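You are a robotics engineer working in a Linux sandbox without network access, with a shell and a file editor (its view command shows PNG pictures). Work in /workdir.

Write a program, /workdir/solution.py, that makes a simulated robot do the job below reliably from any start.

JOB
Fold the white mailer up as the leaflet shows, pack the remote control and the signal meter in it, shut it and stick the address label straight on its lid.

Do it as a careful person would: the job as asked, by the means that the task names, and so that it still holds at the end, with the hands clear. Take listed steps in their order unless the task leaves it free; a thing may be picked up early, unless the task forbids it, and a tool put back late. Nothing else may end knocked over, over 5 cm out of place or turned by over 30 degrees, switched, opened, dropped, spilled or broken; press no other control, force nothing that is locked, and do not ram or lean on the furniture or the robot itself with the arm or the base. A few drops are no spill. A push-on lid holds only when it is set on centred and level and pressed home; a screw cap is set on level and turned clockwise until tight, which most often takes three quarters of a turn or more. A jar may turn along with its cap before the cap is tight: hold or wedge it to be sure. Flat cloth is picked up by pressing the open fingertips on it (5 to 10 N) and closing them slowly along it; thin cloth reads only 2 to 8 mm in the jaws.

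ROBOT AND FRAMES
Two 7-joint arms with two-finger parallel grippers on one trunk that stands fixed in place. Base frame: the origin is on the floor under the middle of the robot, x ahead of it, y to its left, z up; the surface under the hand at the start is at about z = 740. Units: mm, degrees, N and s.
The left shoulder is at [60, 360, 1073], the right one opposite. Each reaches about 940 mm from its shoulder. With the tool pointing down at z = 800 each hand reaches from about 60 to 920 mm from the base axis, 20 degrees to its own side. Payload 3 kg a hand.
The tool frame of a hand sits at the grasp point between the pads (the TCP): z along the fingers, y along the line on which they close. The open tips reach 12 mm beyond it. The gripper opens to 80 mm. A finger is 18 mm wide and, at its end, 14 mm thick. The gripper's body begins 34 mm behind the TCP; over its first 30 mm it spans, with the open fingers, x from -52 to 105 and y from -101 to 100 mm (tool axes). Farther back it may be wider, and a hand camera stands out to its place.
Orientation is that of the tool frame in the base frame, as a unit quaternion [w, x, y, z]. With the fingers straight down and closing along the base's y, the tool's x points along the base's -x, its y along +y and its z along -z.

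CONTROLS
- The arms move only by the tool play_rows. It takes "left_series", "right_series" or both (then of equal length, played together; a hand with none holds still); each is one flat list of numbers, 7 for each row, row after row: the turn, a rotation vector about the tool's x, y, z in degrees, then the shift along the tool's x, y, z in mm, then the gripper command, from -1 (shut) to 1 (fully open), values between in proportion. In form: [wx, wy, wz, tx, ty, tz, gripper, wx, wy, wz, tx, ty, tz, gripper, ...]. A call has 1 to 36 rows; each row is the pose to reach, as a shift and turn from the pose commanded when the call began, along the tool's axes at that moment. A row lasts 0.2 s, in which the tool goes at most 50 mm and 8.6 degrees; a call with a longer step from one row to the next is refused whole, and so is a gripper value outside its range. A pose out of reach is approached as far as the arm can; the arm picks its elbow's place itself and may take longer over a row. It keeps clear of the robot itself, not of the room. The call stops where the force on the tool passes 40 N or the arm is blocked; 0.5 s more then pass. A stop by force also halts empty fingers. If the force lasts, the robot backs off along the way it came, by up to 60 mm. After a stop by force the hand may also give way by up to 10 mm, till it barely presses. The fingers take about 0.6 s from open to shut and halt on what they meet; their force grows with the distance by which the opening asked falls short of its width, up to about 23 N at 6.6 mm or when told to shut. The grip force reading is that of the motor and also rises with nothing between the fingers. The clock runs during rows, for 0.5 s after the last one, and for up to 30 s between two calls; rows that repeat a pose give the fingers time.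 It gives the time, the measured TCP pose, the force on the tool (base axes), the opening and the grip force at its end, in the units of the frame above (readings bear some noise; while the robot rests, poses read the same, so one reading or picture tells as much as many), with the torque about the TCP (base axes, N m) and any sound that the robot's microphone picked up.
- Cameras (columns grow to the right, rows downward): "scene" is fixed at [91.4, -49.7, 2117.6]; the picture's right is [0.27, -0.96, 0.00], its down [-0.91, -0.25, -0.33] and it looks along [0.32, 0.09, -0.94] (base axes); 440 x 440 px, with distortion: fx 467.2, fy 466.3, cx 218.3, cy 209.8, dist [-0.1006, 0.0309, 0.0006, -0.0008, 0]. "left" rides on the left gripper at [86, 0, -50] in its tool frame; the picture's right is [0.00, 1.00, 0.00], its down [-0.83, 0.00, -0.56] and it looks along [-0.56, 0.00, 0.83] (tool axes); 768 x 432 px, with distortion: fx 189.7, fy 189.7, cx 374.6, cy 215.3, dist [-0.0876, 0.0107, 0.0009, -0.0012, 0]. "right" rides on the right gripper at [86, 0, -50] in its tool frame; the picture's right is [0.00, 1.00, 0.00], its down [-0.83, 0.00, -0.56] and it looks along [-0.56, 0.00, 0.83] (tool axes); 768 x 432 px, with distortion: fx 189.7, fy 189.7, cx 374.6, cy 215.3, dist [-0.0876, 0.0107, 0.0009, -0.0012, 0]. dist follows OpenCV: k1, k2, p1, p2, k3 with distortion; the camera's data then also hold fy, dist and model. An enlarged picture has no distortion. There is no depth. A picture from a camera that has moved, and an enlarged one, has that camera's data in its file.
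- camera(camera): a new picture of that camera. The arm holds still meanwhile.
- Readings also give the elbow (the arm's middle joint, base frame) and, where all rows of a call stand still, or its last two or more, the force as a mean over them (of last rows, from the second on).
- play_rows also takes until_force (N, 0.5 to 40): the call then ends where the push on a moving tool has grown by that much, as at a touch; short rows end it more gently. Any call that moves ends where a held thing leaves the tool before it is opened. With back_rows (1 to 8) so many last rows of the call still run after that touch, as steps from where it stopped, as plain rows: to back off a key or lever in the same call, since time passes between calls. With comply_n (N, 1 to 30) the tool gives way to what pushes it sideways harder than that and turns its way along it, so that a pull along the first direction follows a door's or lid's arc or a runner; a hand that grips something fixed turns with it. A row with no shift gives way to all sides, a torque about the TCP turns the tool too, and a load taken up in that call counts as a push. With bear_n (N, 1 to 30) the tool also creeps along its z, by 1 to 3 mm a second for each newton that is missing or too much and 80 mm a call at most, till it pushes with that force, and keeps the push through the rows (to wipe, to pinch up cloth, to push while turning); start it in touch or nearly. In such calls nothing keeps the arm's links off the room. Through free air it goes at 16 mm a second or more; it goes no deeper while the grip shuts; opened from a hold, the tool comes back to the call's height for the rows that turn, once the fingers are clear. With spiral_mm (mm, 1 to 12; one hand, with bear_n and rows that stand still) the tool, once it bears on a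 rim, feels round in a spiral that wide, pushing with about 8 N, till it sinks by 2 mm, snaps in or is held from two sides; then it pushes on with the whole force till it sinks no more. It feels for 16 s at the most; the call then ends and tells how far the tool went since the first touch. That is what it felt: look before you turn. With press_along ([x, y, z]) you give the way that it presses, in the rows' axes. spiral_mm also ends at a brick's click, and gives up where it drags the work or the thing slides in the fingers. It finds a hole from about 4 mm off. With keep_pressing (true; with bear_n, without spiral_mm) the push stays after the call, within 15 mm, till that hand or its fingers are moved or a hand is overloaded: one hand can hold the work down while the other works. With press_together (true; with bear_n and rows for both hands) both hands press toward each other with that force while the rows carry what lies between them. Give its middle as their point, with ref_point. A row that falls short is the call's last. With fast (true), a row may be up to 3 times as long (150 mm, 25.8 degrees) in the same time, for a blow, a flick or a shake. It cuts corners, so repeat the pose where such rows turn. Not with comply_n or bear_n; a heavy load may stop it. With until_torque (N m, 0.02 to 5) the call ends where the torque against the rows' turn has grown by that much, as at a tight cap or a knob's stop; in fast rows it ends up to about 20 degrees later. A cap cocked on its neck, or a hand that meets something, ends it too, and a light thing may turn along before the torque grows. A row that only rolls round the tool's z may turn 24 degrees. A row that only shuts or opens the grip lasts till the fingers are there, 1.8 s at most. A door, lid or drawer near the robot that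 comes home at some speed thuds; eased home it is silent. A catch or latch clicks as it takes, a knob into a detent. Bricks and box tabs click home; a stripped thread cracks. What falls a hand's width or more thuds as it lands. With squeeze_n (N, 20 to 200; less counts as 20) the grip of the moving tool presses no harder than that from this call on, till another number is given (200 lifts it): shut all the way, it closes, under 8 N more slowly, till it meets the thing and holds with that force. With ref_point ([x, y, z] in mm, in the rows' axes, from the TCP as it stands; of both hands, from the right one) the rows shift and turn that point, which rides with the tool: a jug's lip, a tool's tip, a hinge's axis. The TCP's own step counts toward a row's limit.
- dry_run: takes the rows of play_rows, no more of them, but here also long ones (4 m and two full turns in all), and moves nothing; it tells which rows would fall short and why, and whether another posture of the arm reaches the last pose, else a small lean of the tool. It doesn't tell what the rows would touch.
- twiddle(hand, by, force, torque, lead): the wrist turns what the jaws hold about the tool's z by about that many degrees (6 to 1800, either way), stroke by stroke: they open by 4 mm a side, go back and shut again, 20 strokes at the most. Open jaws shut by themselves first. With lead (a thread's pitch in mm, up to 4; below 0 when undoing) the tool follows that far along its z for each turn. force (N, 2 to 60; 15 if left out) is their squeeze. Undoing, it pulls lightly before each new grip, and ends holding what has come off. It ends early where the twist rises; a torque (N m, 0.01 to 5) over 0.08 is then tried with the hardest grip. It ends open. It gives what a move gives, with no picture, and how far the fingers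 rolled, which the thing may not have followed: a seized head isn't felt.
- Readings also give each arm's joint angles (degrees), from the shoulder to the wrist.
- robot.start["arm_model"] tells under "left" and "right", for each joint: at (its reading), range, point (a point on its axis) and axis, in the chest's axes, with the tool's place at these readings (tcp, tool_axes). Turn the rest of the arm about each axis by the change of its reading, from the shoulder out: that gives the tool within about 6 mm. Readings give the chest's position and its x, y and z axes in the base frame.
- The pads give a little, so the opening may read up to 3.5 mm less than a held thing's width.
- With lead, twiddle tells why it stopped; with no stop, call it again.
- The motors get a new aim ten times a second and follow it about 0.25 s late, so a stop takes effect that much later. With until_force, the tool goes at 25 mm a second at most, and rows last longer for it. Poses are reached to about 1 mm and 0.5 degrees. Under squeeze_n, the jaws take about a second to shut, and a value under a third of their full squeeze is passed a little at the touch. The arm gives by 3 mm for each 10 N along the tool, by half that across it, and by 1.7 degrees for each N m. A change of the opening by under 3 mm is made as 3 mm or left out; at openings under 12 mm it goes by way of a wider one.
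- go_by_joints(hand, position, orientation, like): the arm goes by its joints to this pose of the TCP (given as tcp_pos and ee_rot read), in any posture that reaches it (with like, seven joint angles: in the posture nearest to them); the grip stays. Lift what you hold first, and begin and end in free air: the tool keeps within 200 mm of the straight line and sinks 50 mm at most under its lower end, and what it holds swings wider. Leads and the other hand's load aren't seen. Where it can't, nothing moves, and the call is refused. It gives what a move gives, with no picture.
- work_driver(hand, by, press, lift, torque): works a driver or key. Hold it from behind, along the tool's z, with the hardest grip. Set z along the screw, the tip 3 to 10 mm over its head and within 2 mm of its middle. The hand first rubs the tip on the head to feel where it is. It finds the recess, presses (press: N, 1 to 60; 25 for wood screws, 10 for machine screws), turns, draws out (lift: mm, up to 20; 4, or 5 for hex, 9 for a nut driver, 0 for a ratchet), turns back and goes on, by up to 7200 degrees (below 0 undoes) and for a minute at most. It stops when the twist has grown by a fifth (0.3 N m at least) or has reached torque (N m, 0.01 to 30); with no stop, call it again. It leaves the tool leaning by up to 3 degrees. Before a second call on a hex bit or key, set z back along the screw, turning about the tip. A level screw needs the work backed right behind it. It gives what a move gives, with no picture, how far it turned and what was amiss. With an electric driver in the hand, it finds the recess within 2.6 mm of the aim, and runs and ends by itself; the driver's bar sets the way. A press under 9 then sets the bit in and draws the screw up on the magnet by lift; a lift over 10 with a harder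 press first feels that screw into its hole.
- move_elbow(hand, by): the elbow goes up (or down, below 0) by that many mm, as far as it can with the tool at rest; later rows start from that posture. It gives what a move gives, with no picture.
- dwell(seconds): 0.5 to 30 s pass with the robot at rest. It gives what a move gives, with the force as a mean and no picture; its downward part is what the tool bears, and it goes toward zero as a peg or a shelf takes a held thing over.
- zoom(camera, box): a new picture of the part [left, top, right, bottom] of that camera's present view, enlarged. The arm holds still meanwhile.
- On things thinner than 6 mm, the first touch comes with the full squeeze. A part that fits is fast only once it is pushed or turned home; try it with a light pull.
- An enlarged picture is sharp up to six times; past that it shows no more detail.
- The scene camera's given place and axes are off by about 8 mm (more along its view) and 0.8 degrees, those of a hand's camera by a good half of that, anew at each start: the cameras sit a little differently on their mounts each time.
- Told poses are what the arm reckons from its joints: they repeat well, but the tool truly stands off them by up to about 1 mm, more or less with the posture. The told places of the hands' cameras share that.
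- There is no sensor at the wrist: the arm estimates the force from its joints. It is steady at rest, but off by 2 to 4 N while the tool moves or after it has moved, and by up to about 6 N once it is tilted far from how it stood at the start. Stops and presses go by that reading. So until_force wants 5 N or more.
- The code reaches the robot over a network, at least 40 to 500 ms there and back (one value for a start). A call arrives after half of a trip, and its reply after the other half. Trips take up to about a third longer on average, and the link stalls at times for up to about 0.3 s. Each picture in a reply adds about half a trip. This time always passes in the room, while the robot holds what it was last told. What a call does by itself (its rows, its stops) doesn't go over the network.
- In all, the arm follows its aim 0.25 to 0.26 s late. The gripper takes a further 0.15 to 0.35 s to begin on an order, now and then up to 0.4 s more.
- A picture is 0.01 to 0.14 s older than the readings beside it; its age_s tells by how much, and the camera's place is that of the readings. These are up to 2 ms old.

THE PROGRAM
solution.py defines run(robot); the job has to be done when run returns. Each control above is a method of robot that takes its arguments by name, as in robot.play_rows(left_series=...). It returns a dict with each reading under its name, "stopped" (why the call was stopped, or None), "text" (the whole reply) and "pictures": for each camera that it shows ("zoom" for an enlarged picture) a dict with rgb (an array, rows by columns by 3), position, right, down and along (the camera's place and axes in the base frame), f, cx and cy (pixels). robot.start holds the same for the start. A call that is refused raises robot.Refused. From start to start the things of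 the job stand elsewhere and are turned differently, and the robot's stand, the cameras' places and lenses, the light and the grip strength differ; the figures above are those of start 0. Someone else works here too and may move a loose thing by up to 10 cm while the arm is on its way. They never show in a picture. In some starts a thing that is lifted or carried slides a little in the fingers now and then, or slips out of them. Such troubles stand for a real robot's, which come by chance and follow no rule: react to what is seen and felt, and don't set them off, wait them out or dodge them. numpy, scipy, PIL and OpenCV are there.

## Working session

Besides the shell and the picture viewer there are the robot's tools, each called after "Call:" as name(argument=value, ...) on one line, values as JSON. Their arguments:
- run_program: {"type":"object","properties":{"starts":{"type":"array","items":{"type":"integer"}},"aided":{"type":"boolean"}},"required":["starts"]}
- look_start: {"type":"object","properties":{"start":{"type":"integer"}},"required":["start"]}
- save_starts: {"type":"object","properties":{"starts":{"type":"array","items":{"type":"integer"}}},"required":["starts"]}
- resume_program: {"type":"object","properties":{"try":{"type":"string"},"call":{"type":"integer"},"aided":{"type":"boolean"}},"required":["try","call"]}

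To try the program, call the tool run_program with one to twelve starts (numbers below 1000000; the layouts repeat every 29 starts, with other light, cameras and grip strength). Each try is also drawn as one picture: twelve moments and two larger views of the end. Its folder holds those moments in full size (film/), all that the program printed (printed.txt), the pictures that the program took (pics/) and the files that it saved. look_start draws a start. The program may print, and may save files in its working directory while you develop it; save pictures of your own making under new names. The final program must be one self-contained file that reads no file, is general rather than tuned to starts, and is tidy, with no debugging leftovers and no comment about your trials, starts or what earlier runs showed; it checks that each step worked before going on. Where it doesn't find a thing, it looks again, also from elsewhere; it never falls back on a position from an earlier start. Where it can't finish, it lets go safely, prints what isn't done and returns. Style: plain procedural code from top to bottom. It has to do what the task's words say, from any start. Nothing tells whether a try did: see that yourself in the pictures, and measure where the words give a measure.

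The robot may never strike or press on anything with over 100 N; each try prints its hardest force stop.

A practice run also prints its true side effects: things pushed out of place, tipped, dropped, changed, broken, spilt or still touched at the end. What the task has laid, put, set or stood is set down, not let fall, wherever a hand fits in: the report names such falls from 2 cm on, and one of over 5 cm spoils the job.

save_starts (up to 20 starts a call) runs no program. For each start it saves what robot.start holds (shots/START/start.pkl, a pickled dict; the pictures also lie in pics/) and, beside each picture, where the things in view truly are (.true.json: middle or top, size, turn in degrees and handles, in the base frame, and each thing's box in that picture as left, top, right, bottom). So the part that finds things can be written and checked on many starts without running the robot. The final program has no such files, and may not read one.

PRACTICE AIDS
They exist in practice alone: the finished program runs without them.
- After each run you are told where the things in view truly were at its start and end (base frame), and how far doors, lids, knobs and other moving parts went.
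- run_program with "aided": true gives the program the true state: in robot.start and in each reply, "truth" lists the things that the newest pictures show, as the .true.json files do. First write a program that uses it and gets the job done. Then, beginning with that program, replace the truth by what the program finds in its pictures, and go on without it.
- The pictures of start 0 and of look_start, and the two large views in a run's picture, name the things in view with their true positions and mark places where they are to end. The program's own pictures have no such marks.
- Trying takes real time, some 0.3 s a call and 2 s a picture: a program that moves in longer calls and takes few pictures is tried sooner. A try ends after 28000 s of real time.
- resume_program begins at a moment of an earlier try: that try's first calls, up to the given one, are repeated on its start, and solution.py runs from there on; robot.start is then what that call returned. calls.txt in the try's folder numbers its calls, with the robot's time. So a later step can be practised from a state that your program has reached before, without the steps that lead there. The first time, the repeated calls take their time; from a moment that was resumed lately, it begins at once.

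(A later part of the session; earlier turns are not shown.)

View /workdir/runs/111_start158/film.png

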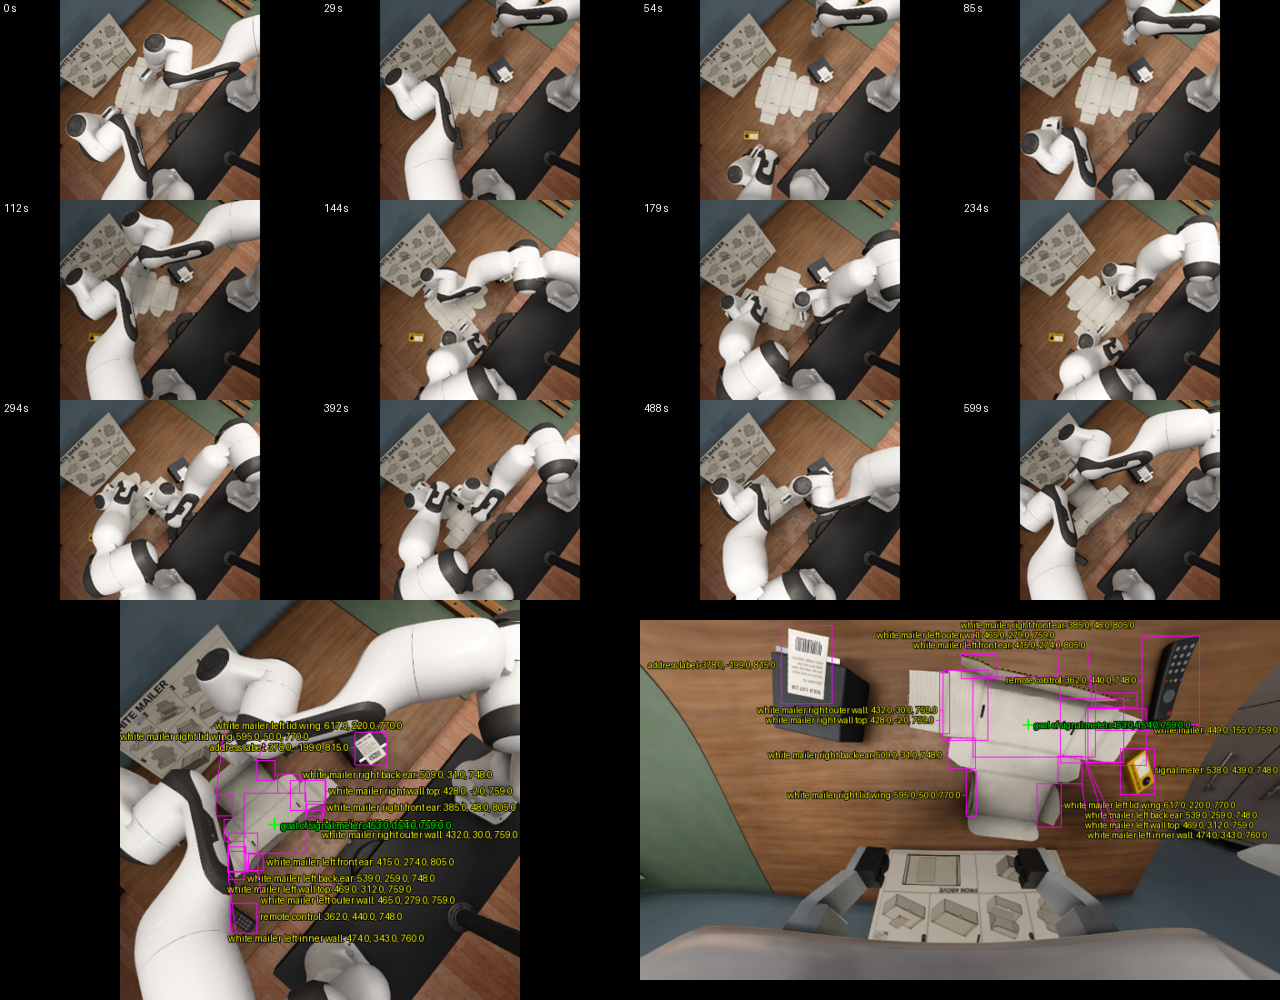

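```bash
cd /workdir && cp solution.py /tmp/final_110.py; tail -42 runs/111_start158/calls.txt | tr '\n' ';'; echo; ls runs/111_start158/pics | grep png | tail -22 | tr '\n' ' '; echo; sed -n 1,150p src/e_fold.py
```

```text
291 543.0 s go_by_joints;292 544.5 s go_by_joints;293 546.3 s play_rows;294 547.7 s play_rows;295 548.9 s play_rows;296 550.1 s play_rows;297 551.3 s play_rows;298 553.2 s play_rows;299 554.4 s play_rows;300 555.6 s play_rows;301 557.2 s play_rows;302 559.2 s play_rows;303 565.6 s play_rows;304 567.4 s play_rows;305 569.9 s play_rows;306 572.3 s play_rows;307 573.1 s play_rows;308 575.0 s go_by_joints;309 577.6 s go_by_joints;310 579.6 s play_rows;311 579.7 s zoom;312 579.9 s zoom;313 581.7 s go_by_joints;314 582.6 s go_by_joints;315 583.8 s play_rows;316 583.9 s camera;317 584.1 s camera;318 586.8 s go_by_joints;319 587.6 s go_by_joints;320 588.9 s play_rows;321 589.0 s zoom;322 589.2 s zoom;323 591.2 s go_by_joints;324 592.3 s go_by_joints;325 593.5 s play_rows;326 593.6 s camera;327 593.8 s camera;328 596.7 s go_by_joints;329 597.8 s go_by_joints;330 599.0 s play_rows;331 599.1 s zoom;332 599.3 s zoom;
201_zoom.png 202_zoom.png 217_zoom.png 218_zoom.png 254_zoom.png 255_zoom.png 284_zoom.png 285_zoom.png 300_zoom.png 301_zoom.png 332_zoom.png 333_zoom.png 356_zoom.png 357_zoom.png 361_left.png 362_right.png 366_zoom.png 367_zoom.png 371_left.png 372_right.png 376_zoom.png 377_zoom.png 


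# ---------------------------------------------------------------- sliding the mailer about

def in_corner(where, corner, axes, gap, z):
    """Shut fingers in a corner between an ear and a side wall of the flat blank."""
    half = abs(spin(where[2]).T @ axes)[:2, :2] @ (9, 13)
    return at(*corner * (half + (140.2, 53.8) + gap), z, axes, 0, where=where)


def slide_blank(grips, path):
    """Carry the blank along between fingers that stand in two opposite corners, just clear of the table."""
    def both(places, *spots):
        return {hand: [in_corner(where, *grip, gap, table[hand] + z) for where in places for gap, z in spots]
                for hand, grip in grips.items()}

    bring_hands({hand: in_corner(path[0], *grip, 5, 170) for hand, grip in grips.items()})
    table = feel_table({hand: in_corner(path[0], *grip, 5, 0) for hand, grip in grips.items()})
    move(both(path[:1], (5, 1.5), (2.2, 1.5)), mm=2.5)
    move(both(path, (2.2, 1.5)), mm=4.5)
    move(both(path[-1:], (2.2, 1.5), (5.5, 2), (5.5, 6), (5.5, 60)), mm=20)
    set_place("box", path[-1])


def wall_grip(hand, z=38, opening=0, where=None, u=64):
    """Fingers astride the standing front wall."""
    return at(SIDE[hand] * u, -53, z, tool(mirrored(hand, 0), 18, mirrored(hand, 180), where), opening, where=where)


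def pinch_card(hand):
    if jaws(hand, 0, 5) < 1.0:
        raise Trouble("the card was not between the fingers")


def drag(path):
    """Take the mailer along a path by its front wall."""
    hand = max(HANDS, key=lambda hand: min(
        400 + (hand == "right"), *(np.linalg.norm((wall_grip(hand, where=where, u=100)[0] - SHOULDER[hand])[:2])
                                   for where in path)))
    bring_hands({hand: wall_grip(hand, 170, 26, u=30), OTHER[hand]: aside(OTHER[hand])})
    go(hand, wall_grip(hand, 75, 26, u=30))
    go(hand, wall_grip(hand, 42, 26, u=30), mm=10)
    pinch_card(hand)
    go(hand, *[wall_grip(hand, 42, where=where, u=30) for where in path], mm=15)
    set_place("box", path[-1])
    jaws(hand, 22)
    go(hand, wall_grip(hand, 90, 22, u=30), mm=20)


def make_ready(stage, shunned=()):
    """Bring the mailer to a place with room for a stage, and move loose things out of that room."""
    facing = mirrored(world["front hand"], 0) if stage == "lid" else -90
    nudges = 0
    for _ in range(12):
        start = np.append(place("box")[:2], facing + wrap(world["box", "yaw"] - facing))
        goal = work_place(stage, start, facing, shunned)
        near = np.all(abs(goal - start) < (18, 18, 6))
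        if near and nudges > 2:
            goal = start
        path, plan = [], None
        if world["front"] < 60 and np.any(goal != start):
            plan = plan_slide(start, goal + near * np.sign(goal - start) * PLAY)
            path = [where for _, places in plan for where in places]
        elif np.any(goal != start):
            path = between(start, (*goal[:2], start[2] + wrap(goal[2] - start[2])))
        taken = room_taken(stage, goal, path)
        in_the_way = [name for name in loose_items() if np.any(taken & covered([footprint(name)], place(name)))]
        if not in_the_way and not path:
            return
        try:
            if in_the_way:
                park(in_the_way[0], taken)
            elif plan:
                slide_blank(*plan[0])
            else:
                drag(path)
        except (Trouble, arm["robot"].Refused) as trouble:
            recover(trouble)
        nudges += near and not in_the_way
        look({})
    raise Trouble("the mailer could not be brought to a free place")


# ---------------------------------------------------------------- creasing the flat flaps

def on_flap(angle, radius, above):
    """Distance from the crease and height of a point by a flap that stands at an angle."""
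    return radius * unit(angle) + above * unit(angle + 90) + (0, 1.5)


def flap_finger(u, v, azimuth, camera, lean=0):
    """Gives the poses that put the outer corner of the leading finger at a distance from a crease and a height."""
    axes = leaning(camera, lean)
    lead = -np.sign(along_box(axes[:, 1])[:2] @ unit(azimuth))

    def finger(distance, z, opening=0):
        return lowest_at(*(distance * unit(azimuth) + (u, v)), z, axes, opening, lead * (opening / 2 + 13))
    return finger


def hold_down(hand, u, v, axes, against=(0, 0), opening=80, newtons=28):
    """Pin the card to the table with open fingers, leaning against the push that is to come."""
    for z, mm in ((40, 40), (9, 11), (3, 2)):
        go(hand, lowest_at(u, v, z, axes, opening), mm=mm)
    bear(hand, newtons)
    bear(hand, newtons, spin(world["box", "yaw"]) @ np.append((force(hand)[:2] - against) / 3.5, 0), rows=3)


def pry_up(fingers, length, angles):
    """Push on the edges of flaps and take them up by friction, so that they stay a little off the table."""
    def edge(hand, radius, part, sink=0):
        distance, z = on_flap(np.interp(part, (0, 1), (np.clip(angles[hand] - 5, 0, 25), 51)), radius, -0.5)
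        return fingers[hand](distance, table[hand] + z - sink)

    def through(*spots):
        return {hand: [edge(hand, *spot) for spot in spots] for hand in fingers}

    table = feel_table({hand: finger(length + 6, 0) for hand, finger in fingers.items()})
    if min(angles.values()) > 13:
        return
    move(through((length + 5, 0), (length + 2, 0)), mm=2.5)
    radius = length - edge_on(through(*[(length - step, 0, 0.3 + 0.2 * step) for step in range(7)]), 8.5)
    move(through(*[(radius, part) for part in np.linspace(0.06, 1, 13)]), mm=9)
    if min(np.linalg.norm(measured(hand)[0] - arm[hand][0]) for hand in fingers) < 1.5:
        raise Trouble("a flap slipped off the finger")
    move({hand: [edge(hand, length + 6, 1), *[finger(length + 6, table[hand] + z) for z in (0.6 * length, 8, 2)]]
          for hand, finger in fingers.items()}, mm=12)


def sweep_over(fingers, length, angle, radius, seconds=6):
    """Take raised flaps up, fold them far over and keep them there, so that they spring back to upright."""
    def through(*spots):
        return {hand: [finger(*spot) for spot in spots] for hand, finger in fingers.items()}

    path = []
    for now in np.interp(np.linspace(0, 1, 29), (0, 0.6, 1), (12, 90, angle)):
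        distance, z = on_flap(now, radius, -1.5)
        if now <= 90:
            distance, z = on_flap(now, length - 3, -1.5) - (0, np.interp(now, (45, 90), (8, length - 3 - radius)))
        path.append((distance, max(z, 2.8), np.clip((now - 40) * 1.2, 0, 80)))
    move(through(*path[:-2]), mm=7)
    edge_on(through(*np.linspace(path[-3], path[-1], 5)[1:]), 15)
    wait(seconds)
    move(through(*path[-3:-13:-2], (28, radius, 80), (28, 90, 80)), mm=20)


def raise_front_wall():
    hand = "left" if world["box", "y"] < 0 else "right"
    other, sign = OTHER[hand], SIDE[hand]
    finger, holder = flap_finger(sign * 24, -51.5, -90, mirrored(hand, 0), 22), leaning(mirrored(other, 0), 22)
```

```bash
cd /workdir && sed -n 150,262p src/e_fold.py; cat src/c_look.py
```

```text
    finger, holder = flap_finger(sign * 24, -51.5, -90, mirrored(hand, 0), 22), leaning(mirrored(other, 0), 22)
    bring_hands({hand: at(sign * 45, -130, 160, leaning(mirrored(hand, 0), 22)),
                 other: at(-sign * 60, 30, 160, holder, 80)})
    hold_down(other, -sign * 24, 30, holder, (0, 5))
    pry_up({hand: finger}, 59, {hand: world["front"]})
    lift_off(other)
    hold_down(other, -sign * 24, 125, holder, (0, 5))
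    sweep_over({hand: finger}, 59, 159, 44)
    lift_off(other)


def crease_tuck():
    hand = "left" if world["box", "y"] > LEFT_FROM else "right"
    other, sign = OTHER[hand], SIDE[hand]
    finger, holder = flap_finger(sign * 24, 210.1, 90, mirrored(hand, 0), 22), leaning(mirrored(other, 0), 22)
    bring_hands({hand: at(sign * 60, 270, 160, leaning(mirrored(hand, 0), 22)),
                 other: at(-sign * 60, 90, 160, holder, 80)})
    hold_down(other, -sign * 24, 90, holder, (0, -5))
    pry_up({hand: finger}, 52.4, {hand: world["tuck"]})
    sweep_over({hand: finger}, 52.4, 115, 38)
    lift_off(other)


def crease_wings():
    """Both wings at once, so that the two pushes balance."""
    fingers = {hand: flap_finger(SIDE[hand] * 84.5, 170, mirrored(hand, 0), 270) for hand in HANDS}
    bring_hands({hand: finger(80, 160) for hand, finger in fingers.items()})
    pry_up(fingers, 48.5, {hand: world[hand + " wing"] for hand in HANDS})
    sweep_over(fingers, 48.5, 152, 27)


# ---------------------------------------------------------------- standing the walls up

def wing_grip(hand, wall, lid, opening=0, above=4):
    """Fingers astride the wing on a hand's side, with the back wall and the lid at these angles to the table."""
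    spot = (51.5, 1.5) + 59 * unit(wall) + 26 * unit(lid) + above * unit(lid + 90)
    outward = turn((-SIDE[hand], 0, 0), np.interp(wall, (90, 140), (0, 12)))
    return at(SIDE[hand] * 84.5, *spot, leaning(270, lid) @ outward, opening)


def raise_back_wall():
    """Carry the lid forward by a wing, keeping it about level, so that the back wall folds over the floor."""
    hand = "left" if world["box", "y"] > LEFT_FROM else "right"
    other, sign = OTHER[hand], SIDE[hand]
    holder, wall, lid = leaning(270, 24), world["back"], world["back"] + world["lid"]
    bring_hands({other: lowest_at(-sign * 150, -10, 150, leaning(270, 10), 80),
                 hand: wing_grip(hand, wall, lid, 36, 160)}, (other, ELBOW_IN))
    go(other, lowest_at(-sign * 150, -22, 40, holder, 80))
    hold_down(other, -sign * 48, -22, holder, (0, -4), newtons=27)
    go(hand, wing_grip(hand, wall, lid, 36, 60))
    go(hand, wing_grip(hand, wall, lid, 36), mm=14)
    pinch_card(hand)
    world.update({"back": 60.0, "lid": -65.0, "left back ear": -21.0, "right back ear": -21.0})
    go(hand, *[wing_grip(hand, now, np.interp(now, (0, 30, 70, 147), (0, 14, 8, 10)))
               for now in np.linspace(wall + 5, 147, 32)], mm=10)
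    edge_on({hand: [wing_grip(hand, now, 10) for now in (150, 153, 156, 159)]}, 15)
    wait(6)
    go(hand, *[wing_grip(hand, now, 10) for now in range(140, 89, -10)], mm=12)
    go(hand, *[wing_grip(hand, 90, 10, 30)] * 3, wing_grip(hand, 90, 10, 30, 80),
       at(sign * 140, 90, 180, tool(270), 30))
    lift_off(other, 30)
    go(other, lowest_at(-sign * 48, -26, 130, holder, 80))


def fold_ears(hand):
    """Swing the two ears on a hand's side far in, while the other hand pins the opposite side down."""
    other, sign = OTHER[hand], SIDE[hand]

    def ear(end, angle, opening=0, z=31):
        wall = world[end] - 90
        axes = leaning(mirrored(hand, -angle), 12) if end == "back" else tool(mirrored(hand, 180 + angle))
        u, v = (92.3, 51.5) + 38 * unit(-angle) - (0, 15 * np.sin(np.radians(wall)))
        return at(sign * u, v if end == "back" else -v, z, axes, opening, (0, 0, 12))

    holder = tool(mirrored(other, 0))
    bring_hands({other: at(-sign * 200, 0, 150, holder, 64), hand: ear("back", 90, 80, 150)})
    hold_down(other, -sign * 180, 0, holder, opening=64, newtons=28)
    for end, least in (("back", 5), ("front", 12)):
        name = f"{hand} {end} ear"
        if world[name] > 65:
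            continue
        start = max(least, world[name])
        go(hand, ear(end, 90, 80, 110), ear(end, start, 80, 110), ear(end, start, 80, 70))
        go(hand, ear(end, start, 80), mm=14)
        pinch_card(hand)
        go(hand, *[ear(end, angle) for angle in np.linspace(start, 148, 20)], mm=12)
        edge_on({hand: [ear(end, angle) for angle in (152, 156, 160)]}, 12)
        wait(8)
        go(hand, *[ear(end, angle) for angle in np.linspace(146, 90, 8)], *[ear(end, 90, 30)] * 3,
           ear(end, 90, 30, 110), mm=20)
    lift_off(other)


def side_finger(hand, u, z, opening=0, v=-30, tilt=0, trailing=False):
    """The pose that puts the outer corner of the finger nearer to the mailer's middle, or of the other, at a point."""
    across = SIDE[hand] * (1 if trailing else -1) * np.sign(along_box(tool(270)[:, 1])[0]) * (opening / 2 + 13)
    return at(SIDE[hand] * u, v, z, tool(270, tilt, mirrored(hand, 180)), opening, (0, across, 12))


def note_side(hand, *angles):
    world.update(zip(SIDE_PANELS[hand], map(float, angles)))


def curl_side(hand):
    """Take a flat side up by its edge, stand its outer wall against the ears and lay its inner wall over them."""
    def finger(*spot, **more):
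        return side_finger(hand, *spot, **more)

    def hem(distance, z):
        return finger(160 + distance, z)

    pry_up({hand: hem}, 57, {hand: sum(world[panel] for panel in SIDE_PANELS[hand])})
    go(hand, finger(214, 2.8), finger(210, 16), finger(204, 32, 12), finger(184, 61, 12), finger(160, 81, 12), mm=6)


# ---------------------------------------------------------------- looking

def rise(height=200):
    """Take both hands straight up to a height above the table, as far as they can go."""
    for hand in (arm["busy"], OTHER[arm["busy"]]):
        if arm[hand][0][2] < TABLE + height - 5:
            go(hand, shifted(hand, (0, 0, TABLE + height - arm[hand][0][2])), slack=60)


def watching(hand, x, y, z=330, camera=270, tilt=15):
    """The pose that holds a hand's camera over a point of the table, or as near to it as the arm reaches."""
    position, axes, opening = at(-y, x, z, tool(mirrored(hand, camera), tilt, 270, SQUARE), 80, CAMERA, SQUARE)
    wrist = (position - 210 * axes[:, 2] - SHOULDER[hand]) * (1, 1, 0)
    return position - wrist * max(0, 1 - 750 / np.linalg.norm(wrist)), axes, opening


def aside(hand):
    return watching(hand, 440, -SIDE[hand] * 340)


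def bring_hands(poses, *elbows):
    """Take both hands through free air to two poses, the one whose way is clearer first."""
    rise()
    room = {hand: np.linalg.norm(poses[hand][0][:2] - arm[OTHER[hand]][0][:2]) for hand in HANDS}
    first, second = sorted(HANDS, key=room.get, reverse=True)
    postures = {hand: np.add(natural_joints(hand, *poses[hand][:2]), change) for hand, change in elbows}
    try:
        travel(first, poses[first], postures.get(first))
    except Trouble:
        travel(second, aside(second))
        travel(first, poses[first], postures.get(first))
    travel(second, poses[second], postures.get(second))
    move({hand: [poses[hand]] * 3 for hand in HANDS})


def overhead(camera=270, tilt=15, apart=135, ahead=-35, z=330):
    """Poses that hold the two cameras left and right above the middle of the mailer."""
    points = corners(plates("box"))
    x, y, _ = (points.min(axis=0) + points.max(axis=0)) / 2
    return {hand: watching(hand, x + ahead, y - SIDE[hand] * apart, z, camera, tilt) for hand in HANDS}


def swings(hinge):
    """The angles at which a hinge is looked for."""
    return np.arange(-114 if hinge == "lid" else 0, 130 if hinge.endswith(("front", "back", "tuck", "wing")) else 91, 6)


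def fit_box(views, aims):
    """Fit the mailer from the angles aimed at, the last known ones and searched ones. Gives the best fit's share."""
    spread = {name: 20 if name in aims else 3 for name in PANELS if name in aims or name not in world["fast"]}
    known, fits = dict(world), []
    for guess, choices in [({}, {}), (aims, {}), ({}, {hinge: swings(hinge) for hinge in aims})][:3 if aims else 1]:
        world.update(known, **guess)
        search(views, {**choices, **round_about(6, 2)})
        fit_edges(views, "box", loose("box", 20, 10), (12, 6))
        search(views, choices)
        tally = fit_edges(views, "box", {**loose("box", 10, 5), **spread}, (6, 4, 2.5, 1.5, 1.5))
        score = sum(3 * found - 2 * sought for sought, found in tally.values()) + 25 * (guess is aims)
        fits.append((score, share(tally), dict(world)))
    _, found, best = max(fits, key=lambda fit: fit[0])
    world.update(best)
    world.update({name: min(world[name], 90.0) for name in PANELS if name.endswith(("ear", "lid"))})
    return found


def look(aims):
    """Measure the mailer from above. Hinges that may stand anywhere are given with the angles aimed at."""
    bring_hands(overhead())
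    before = dict(world)
    for attempt in range(3):
        if attempt:
            world.update(before)
            bring_hands(overhead(z=280 + 70 * attempt))
            views = [wide_view(hand) for hand in HANDS]
            if world["back"] < 30:
                find(views, "box", place("box") if attempt == 1 else None)
            else:
                if "lid" not in world["fast"] and "lid" not in aims:
                    aims = {**aims, "lid": world["lid"]}
                hinge = next(iter(aims), "lid")
                angles = swings(hinge) if aims else [world["lid"]]
                find_folded(views, 170 * attempt, np.arange(-60, 61, 10), hinge, angles[::-3])
                find_folded(views, 40, np.arange(-12, 13, 3), hinge, angles[::-2])
            bring_hands(overhead())
        if fit_box([close_view(hand, "box") for hand in HANDS], aims) > 0.55:
            return
    raise Trouble("the mailer was not found")


def calibrate():
    """Find how the hand cameras sit on their mounts, from pictures of the flat blank taken from three sides."""
    mounts = {(hand, k): 4 if k < 3 else 0.5 for hand in HANDS for k in range(6)}
    for _ in range(3):
        views = []
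        for poses in (overhead(z=270), overhead(0, 0, 250, 0, 260), overhead(90, 0, 130, 130, 290),
                      overhead(0, 0, 220, 60, 330), overhead()):
            move({hand: [pose] for hand, pose in poses.items()})
            views += [close_view(hand, "box") for hand in HANDS]
        world.update(dict.fromkeys(mounts, 0.0))
        fit_edges(views, "box", {**loose("box", 30, 10), **mounts}, (20, 14, 10, 6, 4, 2.5, 1.5))
        if min(share(fit_edges([view], "box", loose("box", 0.01, 0.01), (2,))) for view in views) > 0.6:
            return
        world.update(dict.fromkeys(mounts, 0.0))
        find([wide_view(hand) for hand in HANDS], "box")
    raise Trouble("the flat mailer could not be measured")


def survey():
    """Find the table and everything on it."""
    views, names = [], ("box", "leaflet", "label", *ITEMS)
    for x, apart, z in ((440, 200, 400), (540, 330, 370), (360, 140, 450)):
        move({hand: [watching(hand, x, 30 - SIDE[hand] * apart, z)] for hand in HANDS})
        views += [wide_view(hand) for hand in HANDS]
        find_table(views)
        if all(find(views, name) for name in names):
            break
    else:
        raise Trouble("not all of the things were found")
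    calibrate()
    find_table(views)
    for name in names[1:]:
        find(views, name, place(name))


def relocate(hand, name):
    """Measure a loose thing from where the hand is. Tells how far it lay from where it was last seen."""
    before = place(name)
    view = wide_view(hand)
    if not find([view], name, before):
        return np.inf
    fit_edges([close_view(hand, name)], name, loose(name, 10, 8))
    return np.linalg.norm(place(name)[:2] - before[:2]) + abs(wrap(place(name)[2] - before[2], 180))
```

```bash
cd /workdir && python mk.py joints=1 stop=4; cat dev/debug.py | sed -n 1,200p | cut -c1-170 | tail -75
```

```text
    def wrapped(*a, **kw):
        t = time.process_time()
        r = plain(*a, **kw)
        log("==", name, "cpu %.1f" % (time.process_time() - t), after(r, *a))
        return r
    globals()[name] = wrapped


_as_view = as_view


def as_view(hand, picture):
    view = _as_view(hand, picture)
    if KEEP:
        pickle.dump(dict(view={k: v for k, v in view.items() if k != "tones"}, world=slim() | {(h, "lens"): None for h in HANDS},
                         truth=D["truth"], reply={k: v for k, v in arm["reply"].items() if k.startswith(("left_", "right_"))}),
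                    open("v%03d.pkl" % D["n"], "wb"))
    return view


traced("fit_box", lambda r, *a: f"{place('box')} share {r:.2f} {against_truth('box')} {hinge_report()}")
traced("calibrate", lambda r: f"{place('box')} {against_truth('box')} mounts {np.array([[world[h, k] for k in range(6)] for h in HANDS]).ravel()}")
traced("survey", lambda r: f"edge {world['edge']} ends {world['ends']} leaflet {place('leaflet')} " + "; ".join(
    f"{n} {place(n)} {against_truth(n)}" for n in THING))
traced("find", lambda r, v, n, *a: f"{n} {r} {world.get((n, 'score'), 0):.2f} " + (str(place(n)) if r else ""))
traced("relocate", lambda r, h, n: f"{n} moved {r:.1f} {place(n)} {against_truth(n)}")
traced("work_place", lambda r, s, start, f, sh: f"{s} {start} -> {r}")
traced("choose_label_grip", lambda r, *a: f"{r[:2]}")
traced("label_in_hand", lambda r, *a: f"{r}")
traced("lies_inside", lambda r, *a: f"{r}")
_achieve, _run, _recover = achieve, run, recover


def recover(trouble):
    log("TROUBLE", trouble, "".join(f" {f.name}:{f.lineno}" for f in traceback.extract_tb(trouble.__traceback__)))
    _recover(trouble)


def achieve(what, *a, **kw):
    D["k"] += 1
    if RESUME and D["k"] < RESUME["k"]:
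        return
    if RESUME and D["k"] == RESUME["k"]:
        world.update(RESUME["world"])
        arm.update(RESUME["arm"])
    log("#### step", D["k"], what)
    pickle.dump(dict(k=D["k"], n=D["n"], world=slim(), arm={k: v for k, v in arm.items() if k != "robot"} | dict(
        reply={k: v for k, v in arm["reply"].items() if k.startswith(("left_", "right_"))}),
        start={k: v for k, v in arm["robot"].start.items() if k not in ("pictures", "truth", "text")}), open("state%02d.pkl" % D["k"], "wb"))
    if D["k"] > STOP:
        raise SystemExit
    _achieve(what, *a, **kw)


def run(robot):
    if RESUME:
        D["n"] = RESUME["n"]
        globals()["survey"] = lambda: world.update(RESUME["world"], packed=[])
    try:
        if "experiment" in globals():
            world.update(RESUME["world"])
            arm.update(RESUME["arm"], robot=Proxy(robot, dict(RESUME["start"])), reply=robot.start)
            if not RESUME.get("exact"):
                arm.update({h: (*measured(h), width(h) if width(h) > 10 else 0) for h in HANDS})
            experiment()
            raise SystemExit
        _run(Proxy(robot, dict(RESUME["start"], **{k: v for k, v in robot.start.items() if k != "pictures"}) if RESUME else robot.start))
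    except SystemExit:
        pass
    except Exception:
        log(traceback.format_exc())
        print(traceback.format_exc()[-700:])
    pickle.dump(SNAP, open("snap.pkl", "wb"))
    log("END cpu", time.process_time())
    print("step", D["k"], "calls", D["n"], "t", D["clock"])
```

Call:
run_program(starts=[158], aided=true)

```text
start 158: the program ran to its end; ended at 544 s after 288 calls; force stops 0; side effects: none; picture: runs/112_start158/film.png
truly, at the start (base frame, mm): white mailer middle [557.0, 58.0, 741.0], turned 117.0 degrees; remote control middle [345.0, 275.0, 748.0], turned -38.0 degrees; white mailer inside top [553.0, 56.0, 743.0], turned 117.0 degrees; signal meter middle [477.0, 367.0, 748.0], turned 39.0 degrees; address label middle [378.0, -199.0, 815.0], turned -104.0 degrees; white mailer right inner wall middle [471.0, 227.0, 741.0], turned to -0.0 degrees (shut 90.0, open 0.0); white mailer left lid wing middle [461.0, -109.0, 741.0], turned to 0.0 degrees (shut 90.0, open 0.0); white mailer left back ear middle [538.0, -81.0, 741.0], turned to 0.0 degrees (shut 90.0, open 0.0); white mailer lid middle [413.0, -15.0, 741.0], turned to -0.0 degrees (shut 90.0, open 0.0); white mailer back wall middle [484.0, 21.0, 741.0], turned to -0.0 degrees (shut 90.0, open 0.0); white mailer right wall top middle [485.0, 199.0, 741.0], turned to -0.0 degrees (shut 90.0, open 0.0); label feeder middle [418.0, -210.0, 777.0], turned -104.0 degrees; white mailer right outer wall middle [500.0, 170.0, 741.0], turned to -0.0 degrees (shut 90.0, open 0.0); white mailer right front ear middle [576.0, 196.0, 741.0], turned to -0.0 degrees (shut 90.0, open 0.0); white mailer left outer wall middle [613.0, -54.0, 741.0], turned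 to -0.0 degrees (shut 90.0, open 0.0); white mailer tuck flap middle [346.0, -49.0, 741.0], turned to -0.0 degrees (shut 90.0, open 0.0)
truly, at the end (base frame, mm): white mailer middle [460.0, 152.0, 741.0], turned -100.0 degrees; remote control middle [361.0, 440.0, 748.0], turned 7.0 degrees; white mailer inside top [464.0, 152.0, 743.0], turned -100.0 degrees; signal meter middle [538.0, 439.0, 748.0], turned 39.0 degrees; address label middle [378.0, -199.0, 815.0], turned -104.0 degrees; white mailer right lid wing middle [551.0, 50.0, 825.0], turned to 89.5 degrees (shut 90.0, open 0.0); white mailer left lid wing middle [580.0, 217.0, 825.0], turned to 90.1 degrees (shut 90.0, open 0.0); white mailer tuck flap middle [624.0, 124.0, 833.0], turned to 65.9 degrees (shut 90.0, open 0.0); white mailer lid middle [567.0, 134.0, 804.0], turned to -78.6 degrees (shut 90.0, open 0.0); white mailer left back ear middle [542.0, 253.0, 768.0], turned to -23.5 degrees (shut 90.0, open 0.0); white mailer right back ear middle [503.0, 30.0, 768.0], turned to -23.5 degrees (shut 90.0, open 0.0); white mailer back wall middle [514.0, 143.0, 771.0], turned to 83.1 degrees (shut 90.0, open 0.0); white mailer left wall top middle [487.0, 308.0, 742.0], turned to 0.2 degrees (shut 90.0, open 0.0); white mailer left outer wall middle [482.0, 276.0, 742.0], turned to 0.0 degrees (shut 90.0, open 0.0); white mailer left front ear middle [419.0, 275.0, 768.0], turned to -14.9 degrees (shut 90.0, open 0.0); white mailer left inner wall middle [493.0, 340.0, 742.0], turned to -0.0 degrees (shut 90.0, open 0.0)
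truly, parts that move: white mailer right inner wall turns from 90 (shut) to 0 (open) degrees: -0 at the start, -0 to -0 on the way, 0 at the end; white mailer left lid wing turns from 90 (shut) to 0 (open) degrees: 0 at the start, 0 to 152.1 on the way, 90.1 at the end; white mailer left back ear turns from 90 (shut) to 0 (open) degrees: 0 at the start, -45.7 to 0.6 on the way, -23.5 at the end; white mailer lid turns from 90 (shut) to 0 (open) degrees: -0 at the start, -140 to -0 on the way, -78.6 at the end; white mailer back wall turns from 90 (shut) to 0 (open) degrees: -0 at the start, -0 to 151.2 on the way, 83.1 at the end; white mailer right wall top turns from 90 (shut) to 0 (open) degrees: -0 at the start, -0 to -0 on the way, 0 at the end; white mailer right outer wall turns from 90 (shut) to 0 (open) degrees: -0 at the start, -0 to 0.3 on the way, 0 at the end; white mailer right front ear turns from 90 (shut) to 0 (open) degrees: -0 at the start, -34 to 1.4 on the way, -14.9 at the end
step 5 calls 288 t 543.2
```

```bash
cd /workdir && dev/L 112_start158 "step 4" "step 5" 200; cat > solution.py <<'EOF'
import numpy as np
from PIL import Image
def run(robot):
    s=robot.start
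    for k,v in s.items():
        if k.startswith(("left_","right_")) or k in ("stopped","clock"): print(k,v)
    for c in ("scene","left","right"):
        r=robot.camera(camera=c); Image.fromarray(r["pictures"][c]["rgb"]).save(c+"_x.png")
        for t in r["truth"]:
            if t["name"] in ("white mailer","white mailer left lid wing","white mailer back wall","white mailer lid") and c=="left": print({k:v for k,v in t.items() if k not in ("box","size")})
EOF
```

```text
[244] #### step 4 raising the back wall
[248] drag:1128 | r [30.3 -53.1 74.9] F[-0.7 1.3 1.4] w26.0 q[38 20 24 143 21 2 -51] 
[249] drag:1129 | r [30 -52.8 42.2] F[-1.5 1.7 2.2] w26.0 q[39 26 23 142 20 -2 -52] 
[250] pinch_card:1118 | r [30.1 -52.7 42.1] F[-1.4 1.2 2.1] w2.8 q[39 26 23 142 20 -2 -52] 
[251] drag:1131 | r [-7 49.3 42.2] F[-2.1 -1.3 0.5] w2.8 q[46 33 10 126 20 7 -47] box@[-28.6 105 2]-10
[252] drag:1133 | r [30.6 -52.8 42.2] F[-2 -1.8 1] w22.0 q[45 33 10 126 20 6 -47] 
[253] drag:1134 | r [30.3 -53.3 90.3] F[-0.9 1.2 -0.2] w22.0 q[46 26 9 127 19 12 -44] 
[259] == fit_box cpu 0.3 [460.8 151.6 -99.9] share 0.93 box err uv[0.4 -0.1] yaw 0.1 (age 0) front=91 tuck=70/66 lw=93/90 lfe=-14/-15 rw=92/90 rfe=-15
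[263] raise_back_wall:1284 | r [149.9 -14.1 43.7] F[-2 1 0.1] w79.7 q[93 33 -42 140 -13 5 81] 
[264] hold_down:1191 | r [48.3 -15.2 43.2] F[-0.9 0.7 -0.1] w79.7 q[88 39 -34 122 -9 17 80] 
[265] hold_down:1191 | r [47.6 -14.8 12] F[-2.3 0.4 1.5] w79.7 q[87 44 -32 120 -8 14 81] front=84
[266] hold_down:1191 | r [48.1 -14.4 6.9] F[-0.7 1.2 3.4] w79.7 q[86 44 -32 120 -8 13 81] front=82
[267] bear:223 | r [48.1 -14.4 6.6] F[6.6 -0.4 26.3] w79.7 q[86 44 -31 120 -8 13 81] 
[268] bear:223 | r [48.1 -14.5 6.6] F[2.4 -1.5 27.2] w79.7 q[86 44 -31 120 -7 13 81] 
[269] raise_back_wall:1286 | l [-83.4 136.2 62.5] F[-0 -1.1 0.8] w35.6 q[14 28 1 123 -1 29 6] 
[270] raise_back_wall:1287 | l [-84.5 135.8 6] F[2.7 -1.6 1.2] w35.6 q[14 35 1 121 -1 23 6] 
[271] pinch_card:1118 | l [-84.6 136.1 6.5] F[0.1 0.5 1.1] w2.8 q[14 35 1 121 -1 23 6] 
[272] raise_back_wall:1290 | l [-86.8 26.4 49.2] F[-4.4 -5.8 21.1] w2.8 q[-17 21 31 150 18 2 -18] back=141 lid=-127 lw=78 lbe=-10 rbe=-10
[273] edge_on:199 | l [-86.7 24.8 46.8] F[-7.6 -5 19] w2.8 q[-17 21 32 150 18 2 -18] back=144 lid=-131 lbe=-18 rbe=-18
[274] edge_on:199 | l [-86.6 23.9 43.8] F[-8.4 -6.4 19.7] w2.8 q[-19 22 32 150 11 1 -12] back=146 lid=-135 lbe=-26 rbe=-26
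[275] edge_on:199 | l [-86.6 23 41.1] F[-6.2 -4.6 20.6] w2.8 q[-19 23 32 150 11 0 -12] back=149 lid=-138 lbe=-33 rbe=-33
[276] edge_on:199 | l [-86.5 21.9 39.5] F[-4.6 -5.6 24.8] w2.8 q[-21 24 32 151 5 -1 -8] back=151 lid=-140 lbe=-44 rbe=-44
[277] dwel raise_back_wall:1293 | l [-86.5 21.9 39.5] F[-4.6 -5.3 24.3] w2.8 q[-21 24 32 151 5 -1 -8] | r [47.7 -15 6.6] F[2.3 -2.5 27.8] w79.7 q[86 44 -31 120 -8 13 80] lbe=-46 rbe=-46
[278] raise_back_wall:1294 | l [-85 76 69.8] F[-3.5 -0.1 3.2] w2.8 q[10 19 4 142 -12 10 15] back=89 lid=-79 lw=90 lbe=-24 rbe=-24
[279] raise_back_wall:1295 | l [-139.6 90.6 179.7] F[1.6 -2.2 0.9] w29.8 q[2 7 7 132 -1 41 0] back=83
[280] lift_off:228 | r [50.2 -13.7 25.1] F[-1.8 -0 -2.2] w79.7 q[87 41 -33 122 -8 14 80] 
[281] raise_back_wall:1298 | r [47.7 -18.6 133] F[-2.5 0.9 -1.3] w79.7 q[94 27 -40 124 -12 26 80] 
[288] == fit_box cpu 1.1 [460.3 151.6 -99.9] share 0.90 box err uv[0.3 0.4] yaw 0.1 (age 0) front=85 back=83/83 lid=-79/-79 tuck=70/66 lw=92/90 lfe=-15/-15 lbe=-23/-24 rw=92/90 rfe=-15 rbe=-22/-24
[288] #### step 5 folding the ears in
```

Call:
resume_program(try="111_start158", call=303, aided=true)

```text
start 158: the program ran to its end; ended at 567 s after 3 calls; force stops 1, the hardest at 45 N; side effects: mailer is still touched; mailer left dust is still touched; mailer right side is still touched; picture: runs/113_start158/film.png
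truly, at the start (base frame, mm): white mailer middle [557.0, 58.0, 741.0], turned 117.0 degrees; remote control middle [345.0, 275.0, 748.0], turned -38.0 degrees; white mailer inside top [553.0, 56.0, 743.0], turned 117.0 degrees; signal meter middle [477.0, 367.0, 748.0], turned 39.0 degrees; address label middle [378.0, -199.0, 815.0], turned -104.0 degrees; white mailer right inner wall middle [471.0, 227.0, 741.0], turned to -0.0 degrees (shut 90.0, open 0.0); white mailer left lid wing middle [461.0, -109.0, 741.0], turned to 0.0 degrees (shut 90.0, open 0.0); white mailer left back ear middle [538.0, -81.0, 741.0], turned to 0.0 degrees (shut 90.0, open 0.0); white mailer lid middle [413.0, -15.0, 741.0], turned to -0.0 degrees (shut 90.0, open 0.0); white mailer back wall middle [484.0, 21.0, 741.0], turned to -0.0 degrees (shut 90.0, open 0.0); white mailer right wall top middle [485.0, 199.0, 741.0], turned to -0.0 degrees (shut 90.0, open 0.0); label feeder middle [418.0, -210.0, 777.0], turned -104.0 degrees; white mailer right outer wall middle [500.0, 170.0, 741.0], turned to -0.0 degrees (shut 90.0, open 0.0); white mailer right front ear middle [576.0, 196.0, 741.0], turned to -0.0 degrees (shut 90.0, open 0.0); white mailer left outer wall middle [613.0, -54.0, 741.0], turned to -0.0 degrees (shut 90.0, open 0.0); white mailer tuck flap middle [346.0, -49.0, 741.0], turned to -0.0 degrees (shut 90.0, open 0.0)
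truly, at the end (base frame, mm): white mailer middle [446.0, 155.0, 743.0], turned -97.0 degrees; white mailer inside top [450.0, 154.0, 744.0], turned -97.0 degrees; signal meter middle [538.0, 439.0, 748.0], turned 39.0 degrees; address label middle [378.0, -199.0, 815.0], turned -104.0 degrees; white mailer left lid wing middle [557.0, 227.0, 846.0], turned to 83.9 degrees (shut 90.0, open 0.0); white mailer front wall middle [390.0, 162.0, 771.0], turned to 80.9 degrees (shut 90.0, open 0.0); white mailer left back ear middle [522.0, 261.0, 770.0], turned to 0.2 degrees (shut 90.0, open 0.0); white mailer right outer wall middle [430.0, 30.0, 743.0], turned to 0.5 degrees (shut 90.0, open 0.0); white mailer right front ear middle [369.0, 50.0, 768.0], turned to -15.0 degrees (shut 90.0, open 0.0); white mailer back wall middle [508.0, 147.0, 771.0], turned to 66.5 degrees (shut 90.0, open 0.0); white mailer lid middle [558.0, 140.0, 829.0], turned to -30.1 degrees (shut 90.0, open 0.0); white mailer right back ear middle [492.0, 33.0, 769.0], turned to 0.1 degrees (shut 90.0, open 0.0); white mailer right wall top middle [425.0, -2.0, 743.0], turned to 0.0 degrees (shut 90.0, open 0.0); white mailer tuck flap middle [591.0, 135.0, 884.0], turned to 65.8 degrees (shut 90.0, open 0.0); white mailer left outer wall middle [462.0, 279.0, 744.0], turned to 0.4 degrees (shut 90.0, open 0.0); white mailer left wall top middle [466.0, 312.0, 744.0], turned to 0.1 degrees (shut 90.0, open 0.0)
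truly, parts that move: white mailer right inner wall turns from 90 (shut) to 0 (open) degrees: -0 at the start, -0 to -0 on the way, 0 at the end; white mailer left lid wing turns from 90 (shut) to 0 (open) degrees: 0 at the start, 0 to 153.9 on the way, 83.9 at the end; white mailer left back ear turns from 90 (shut) to 0 (open) degrees: 0 at the start, 0 to 0.3 on the way, 0.2 at the end; white mailer lid turns from 90 (shut) to 0 (open) degrees: -0 at the start, -30.2 to -0 on the way, -30.1 at the end; white mailer back wall turns from 90 (shut) to 0 (open) degrees: -0 at the start, -0 to 66.5 on the way, 66.5 at the end; white mailer right wall top turns from 90 (shut) to 0 (open) degrees: -0 at the start, -0 to -0 on the way, 0 at the end; white mailer right outer wall turns from 90 (shut) to 0 (open) degrees: -0 at the start, -0 to 0.5 on the way, 0.5 at the end; white mailer right front ear turns from 90 (shut) to 0 (open) degrees: -0 at the start, -34.1 to 0.6 on the way, -15 at the end
stopped stopped in row 28 (left hand): the force on the tool passed its limit at 45 N (the readings are from after the stop); the commanded pose is now the measured one
clock 565.6
left_tcp_pos [535.7, 230.6, 833.9]
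left_ee_rot [0.101, 0.094, 0.989, -0.053]
left_wrist_force [0.9, -0.4, -1.1]
left_wrist_torque [0.25, -0.24, 0.08]
left_width 2.8
left_finger_force 34.3
left_joint angles [10.9, 15.5, 6.1, 145.8, 17.9, 6.6, -11.8]
left_elbow [219.0, 321.0, 1356.0]
right_tcp_pos [430.9, 109.5, 758.7]
right_ee_rot [0.205, 0.071, 0.976, -0.014]
right_wrist_force [-0.2, 1.0, 5.3]
right_wrist_torque [-0.14, 0.19, -0.05]
right_width 79.7
right_finger_force 0.0
right_joint angles [86.7, 44.0, -31.4, 120.6, -6.3, 12.5, 78.9]
right_elbow [118.0, -93.0, 1252.0]
{'name': 'white mailer', 'centre': [446.0, 155.0, 743.0], 'yaw': -97.0, 'tilt': 1, 'foot_top_z': [740.0, 746.0]}
{'name': 'white mailer left lid wing', 'centre': [557.0, 227.0, 846.0], 'handles': [[553.0, 230.0, 869.0]], 'moves': 'turns', 'axis': [0.79, -0.11, 0.61], 'pivot': [568.0, 224.0, 828.0], 'now': 83.9, 'shut_open': [90.0, 0.0]}
{'name': 'white mailer back wall', 'centre': [508.0, 147.0, 771.0], 'moves': 'turns', 'axis': [-0.13, -0.99, 0.0], 'pivot': [497.0, 148.0, 744.0], 'now': 66.5, 'shut_open': [90.0, 0.0]}
{'name': 'white mailer lid', 'centre': [558.0, 140.0, 829.0], 'moves': 'turns', 'axis': [-0.13, -0.99, 0.0], 'pivot': [519.0, 145.0, 798.0], 'now': -30.1, 'shut_open': [90.0, 0.0]}
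```

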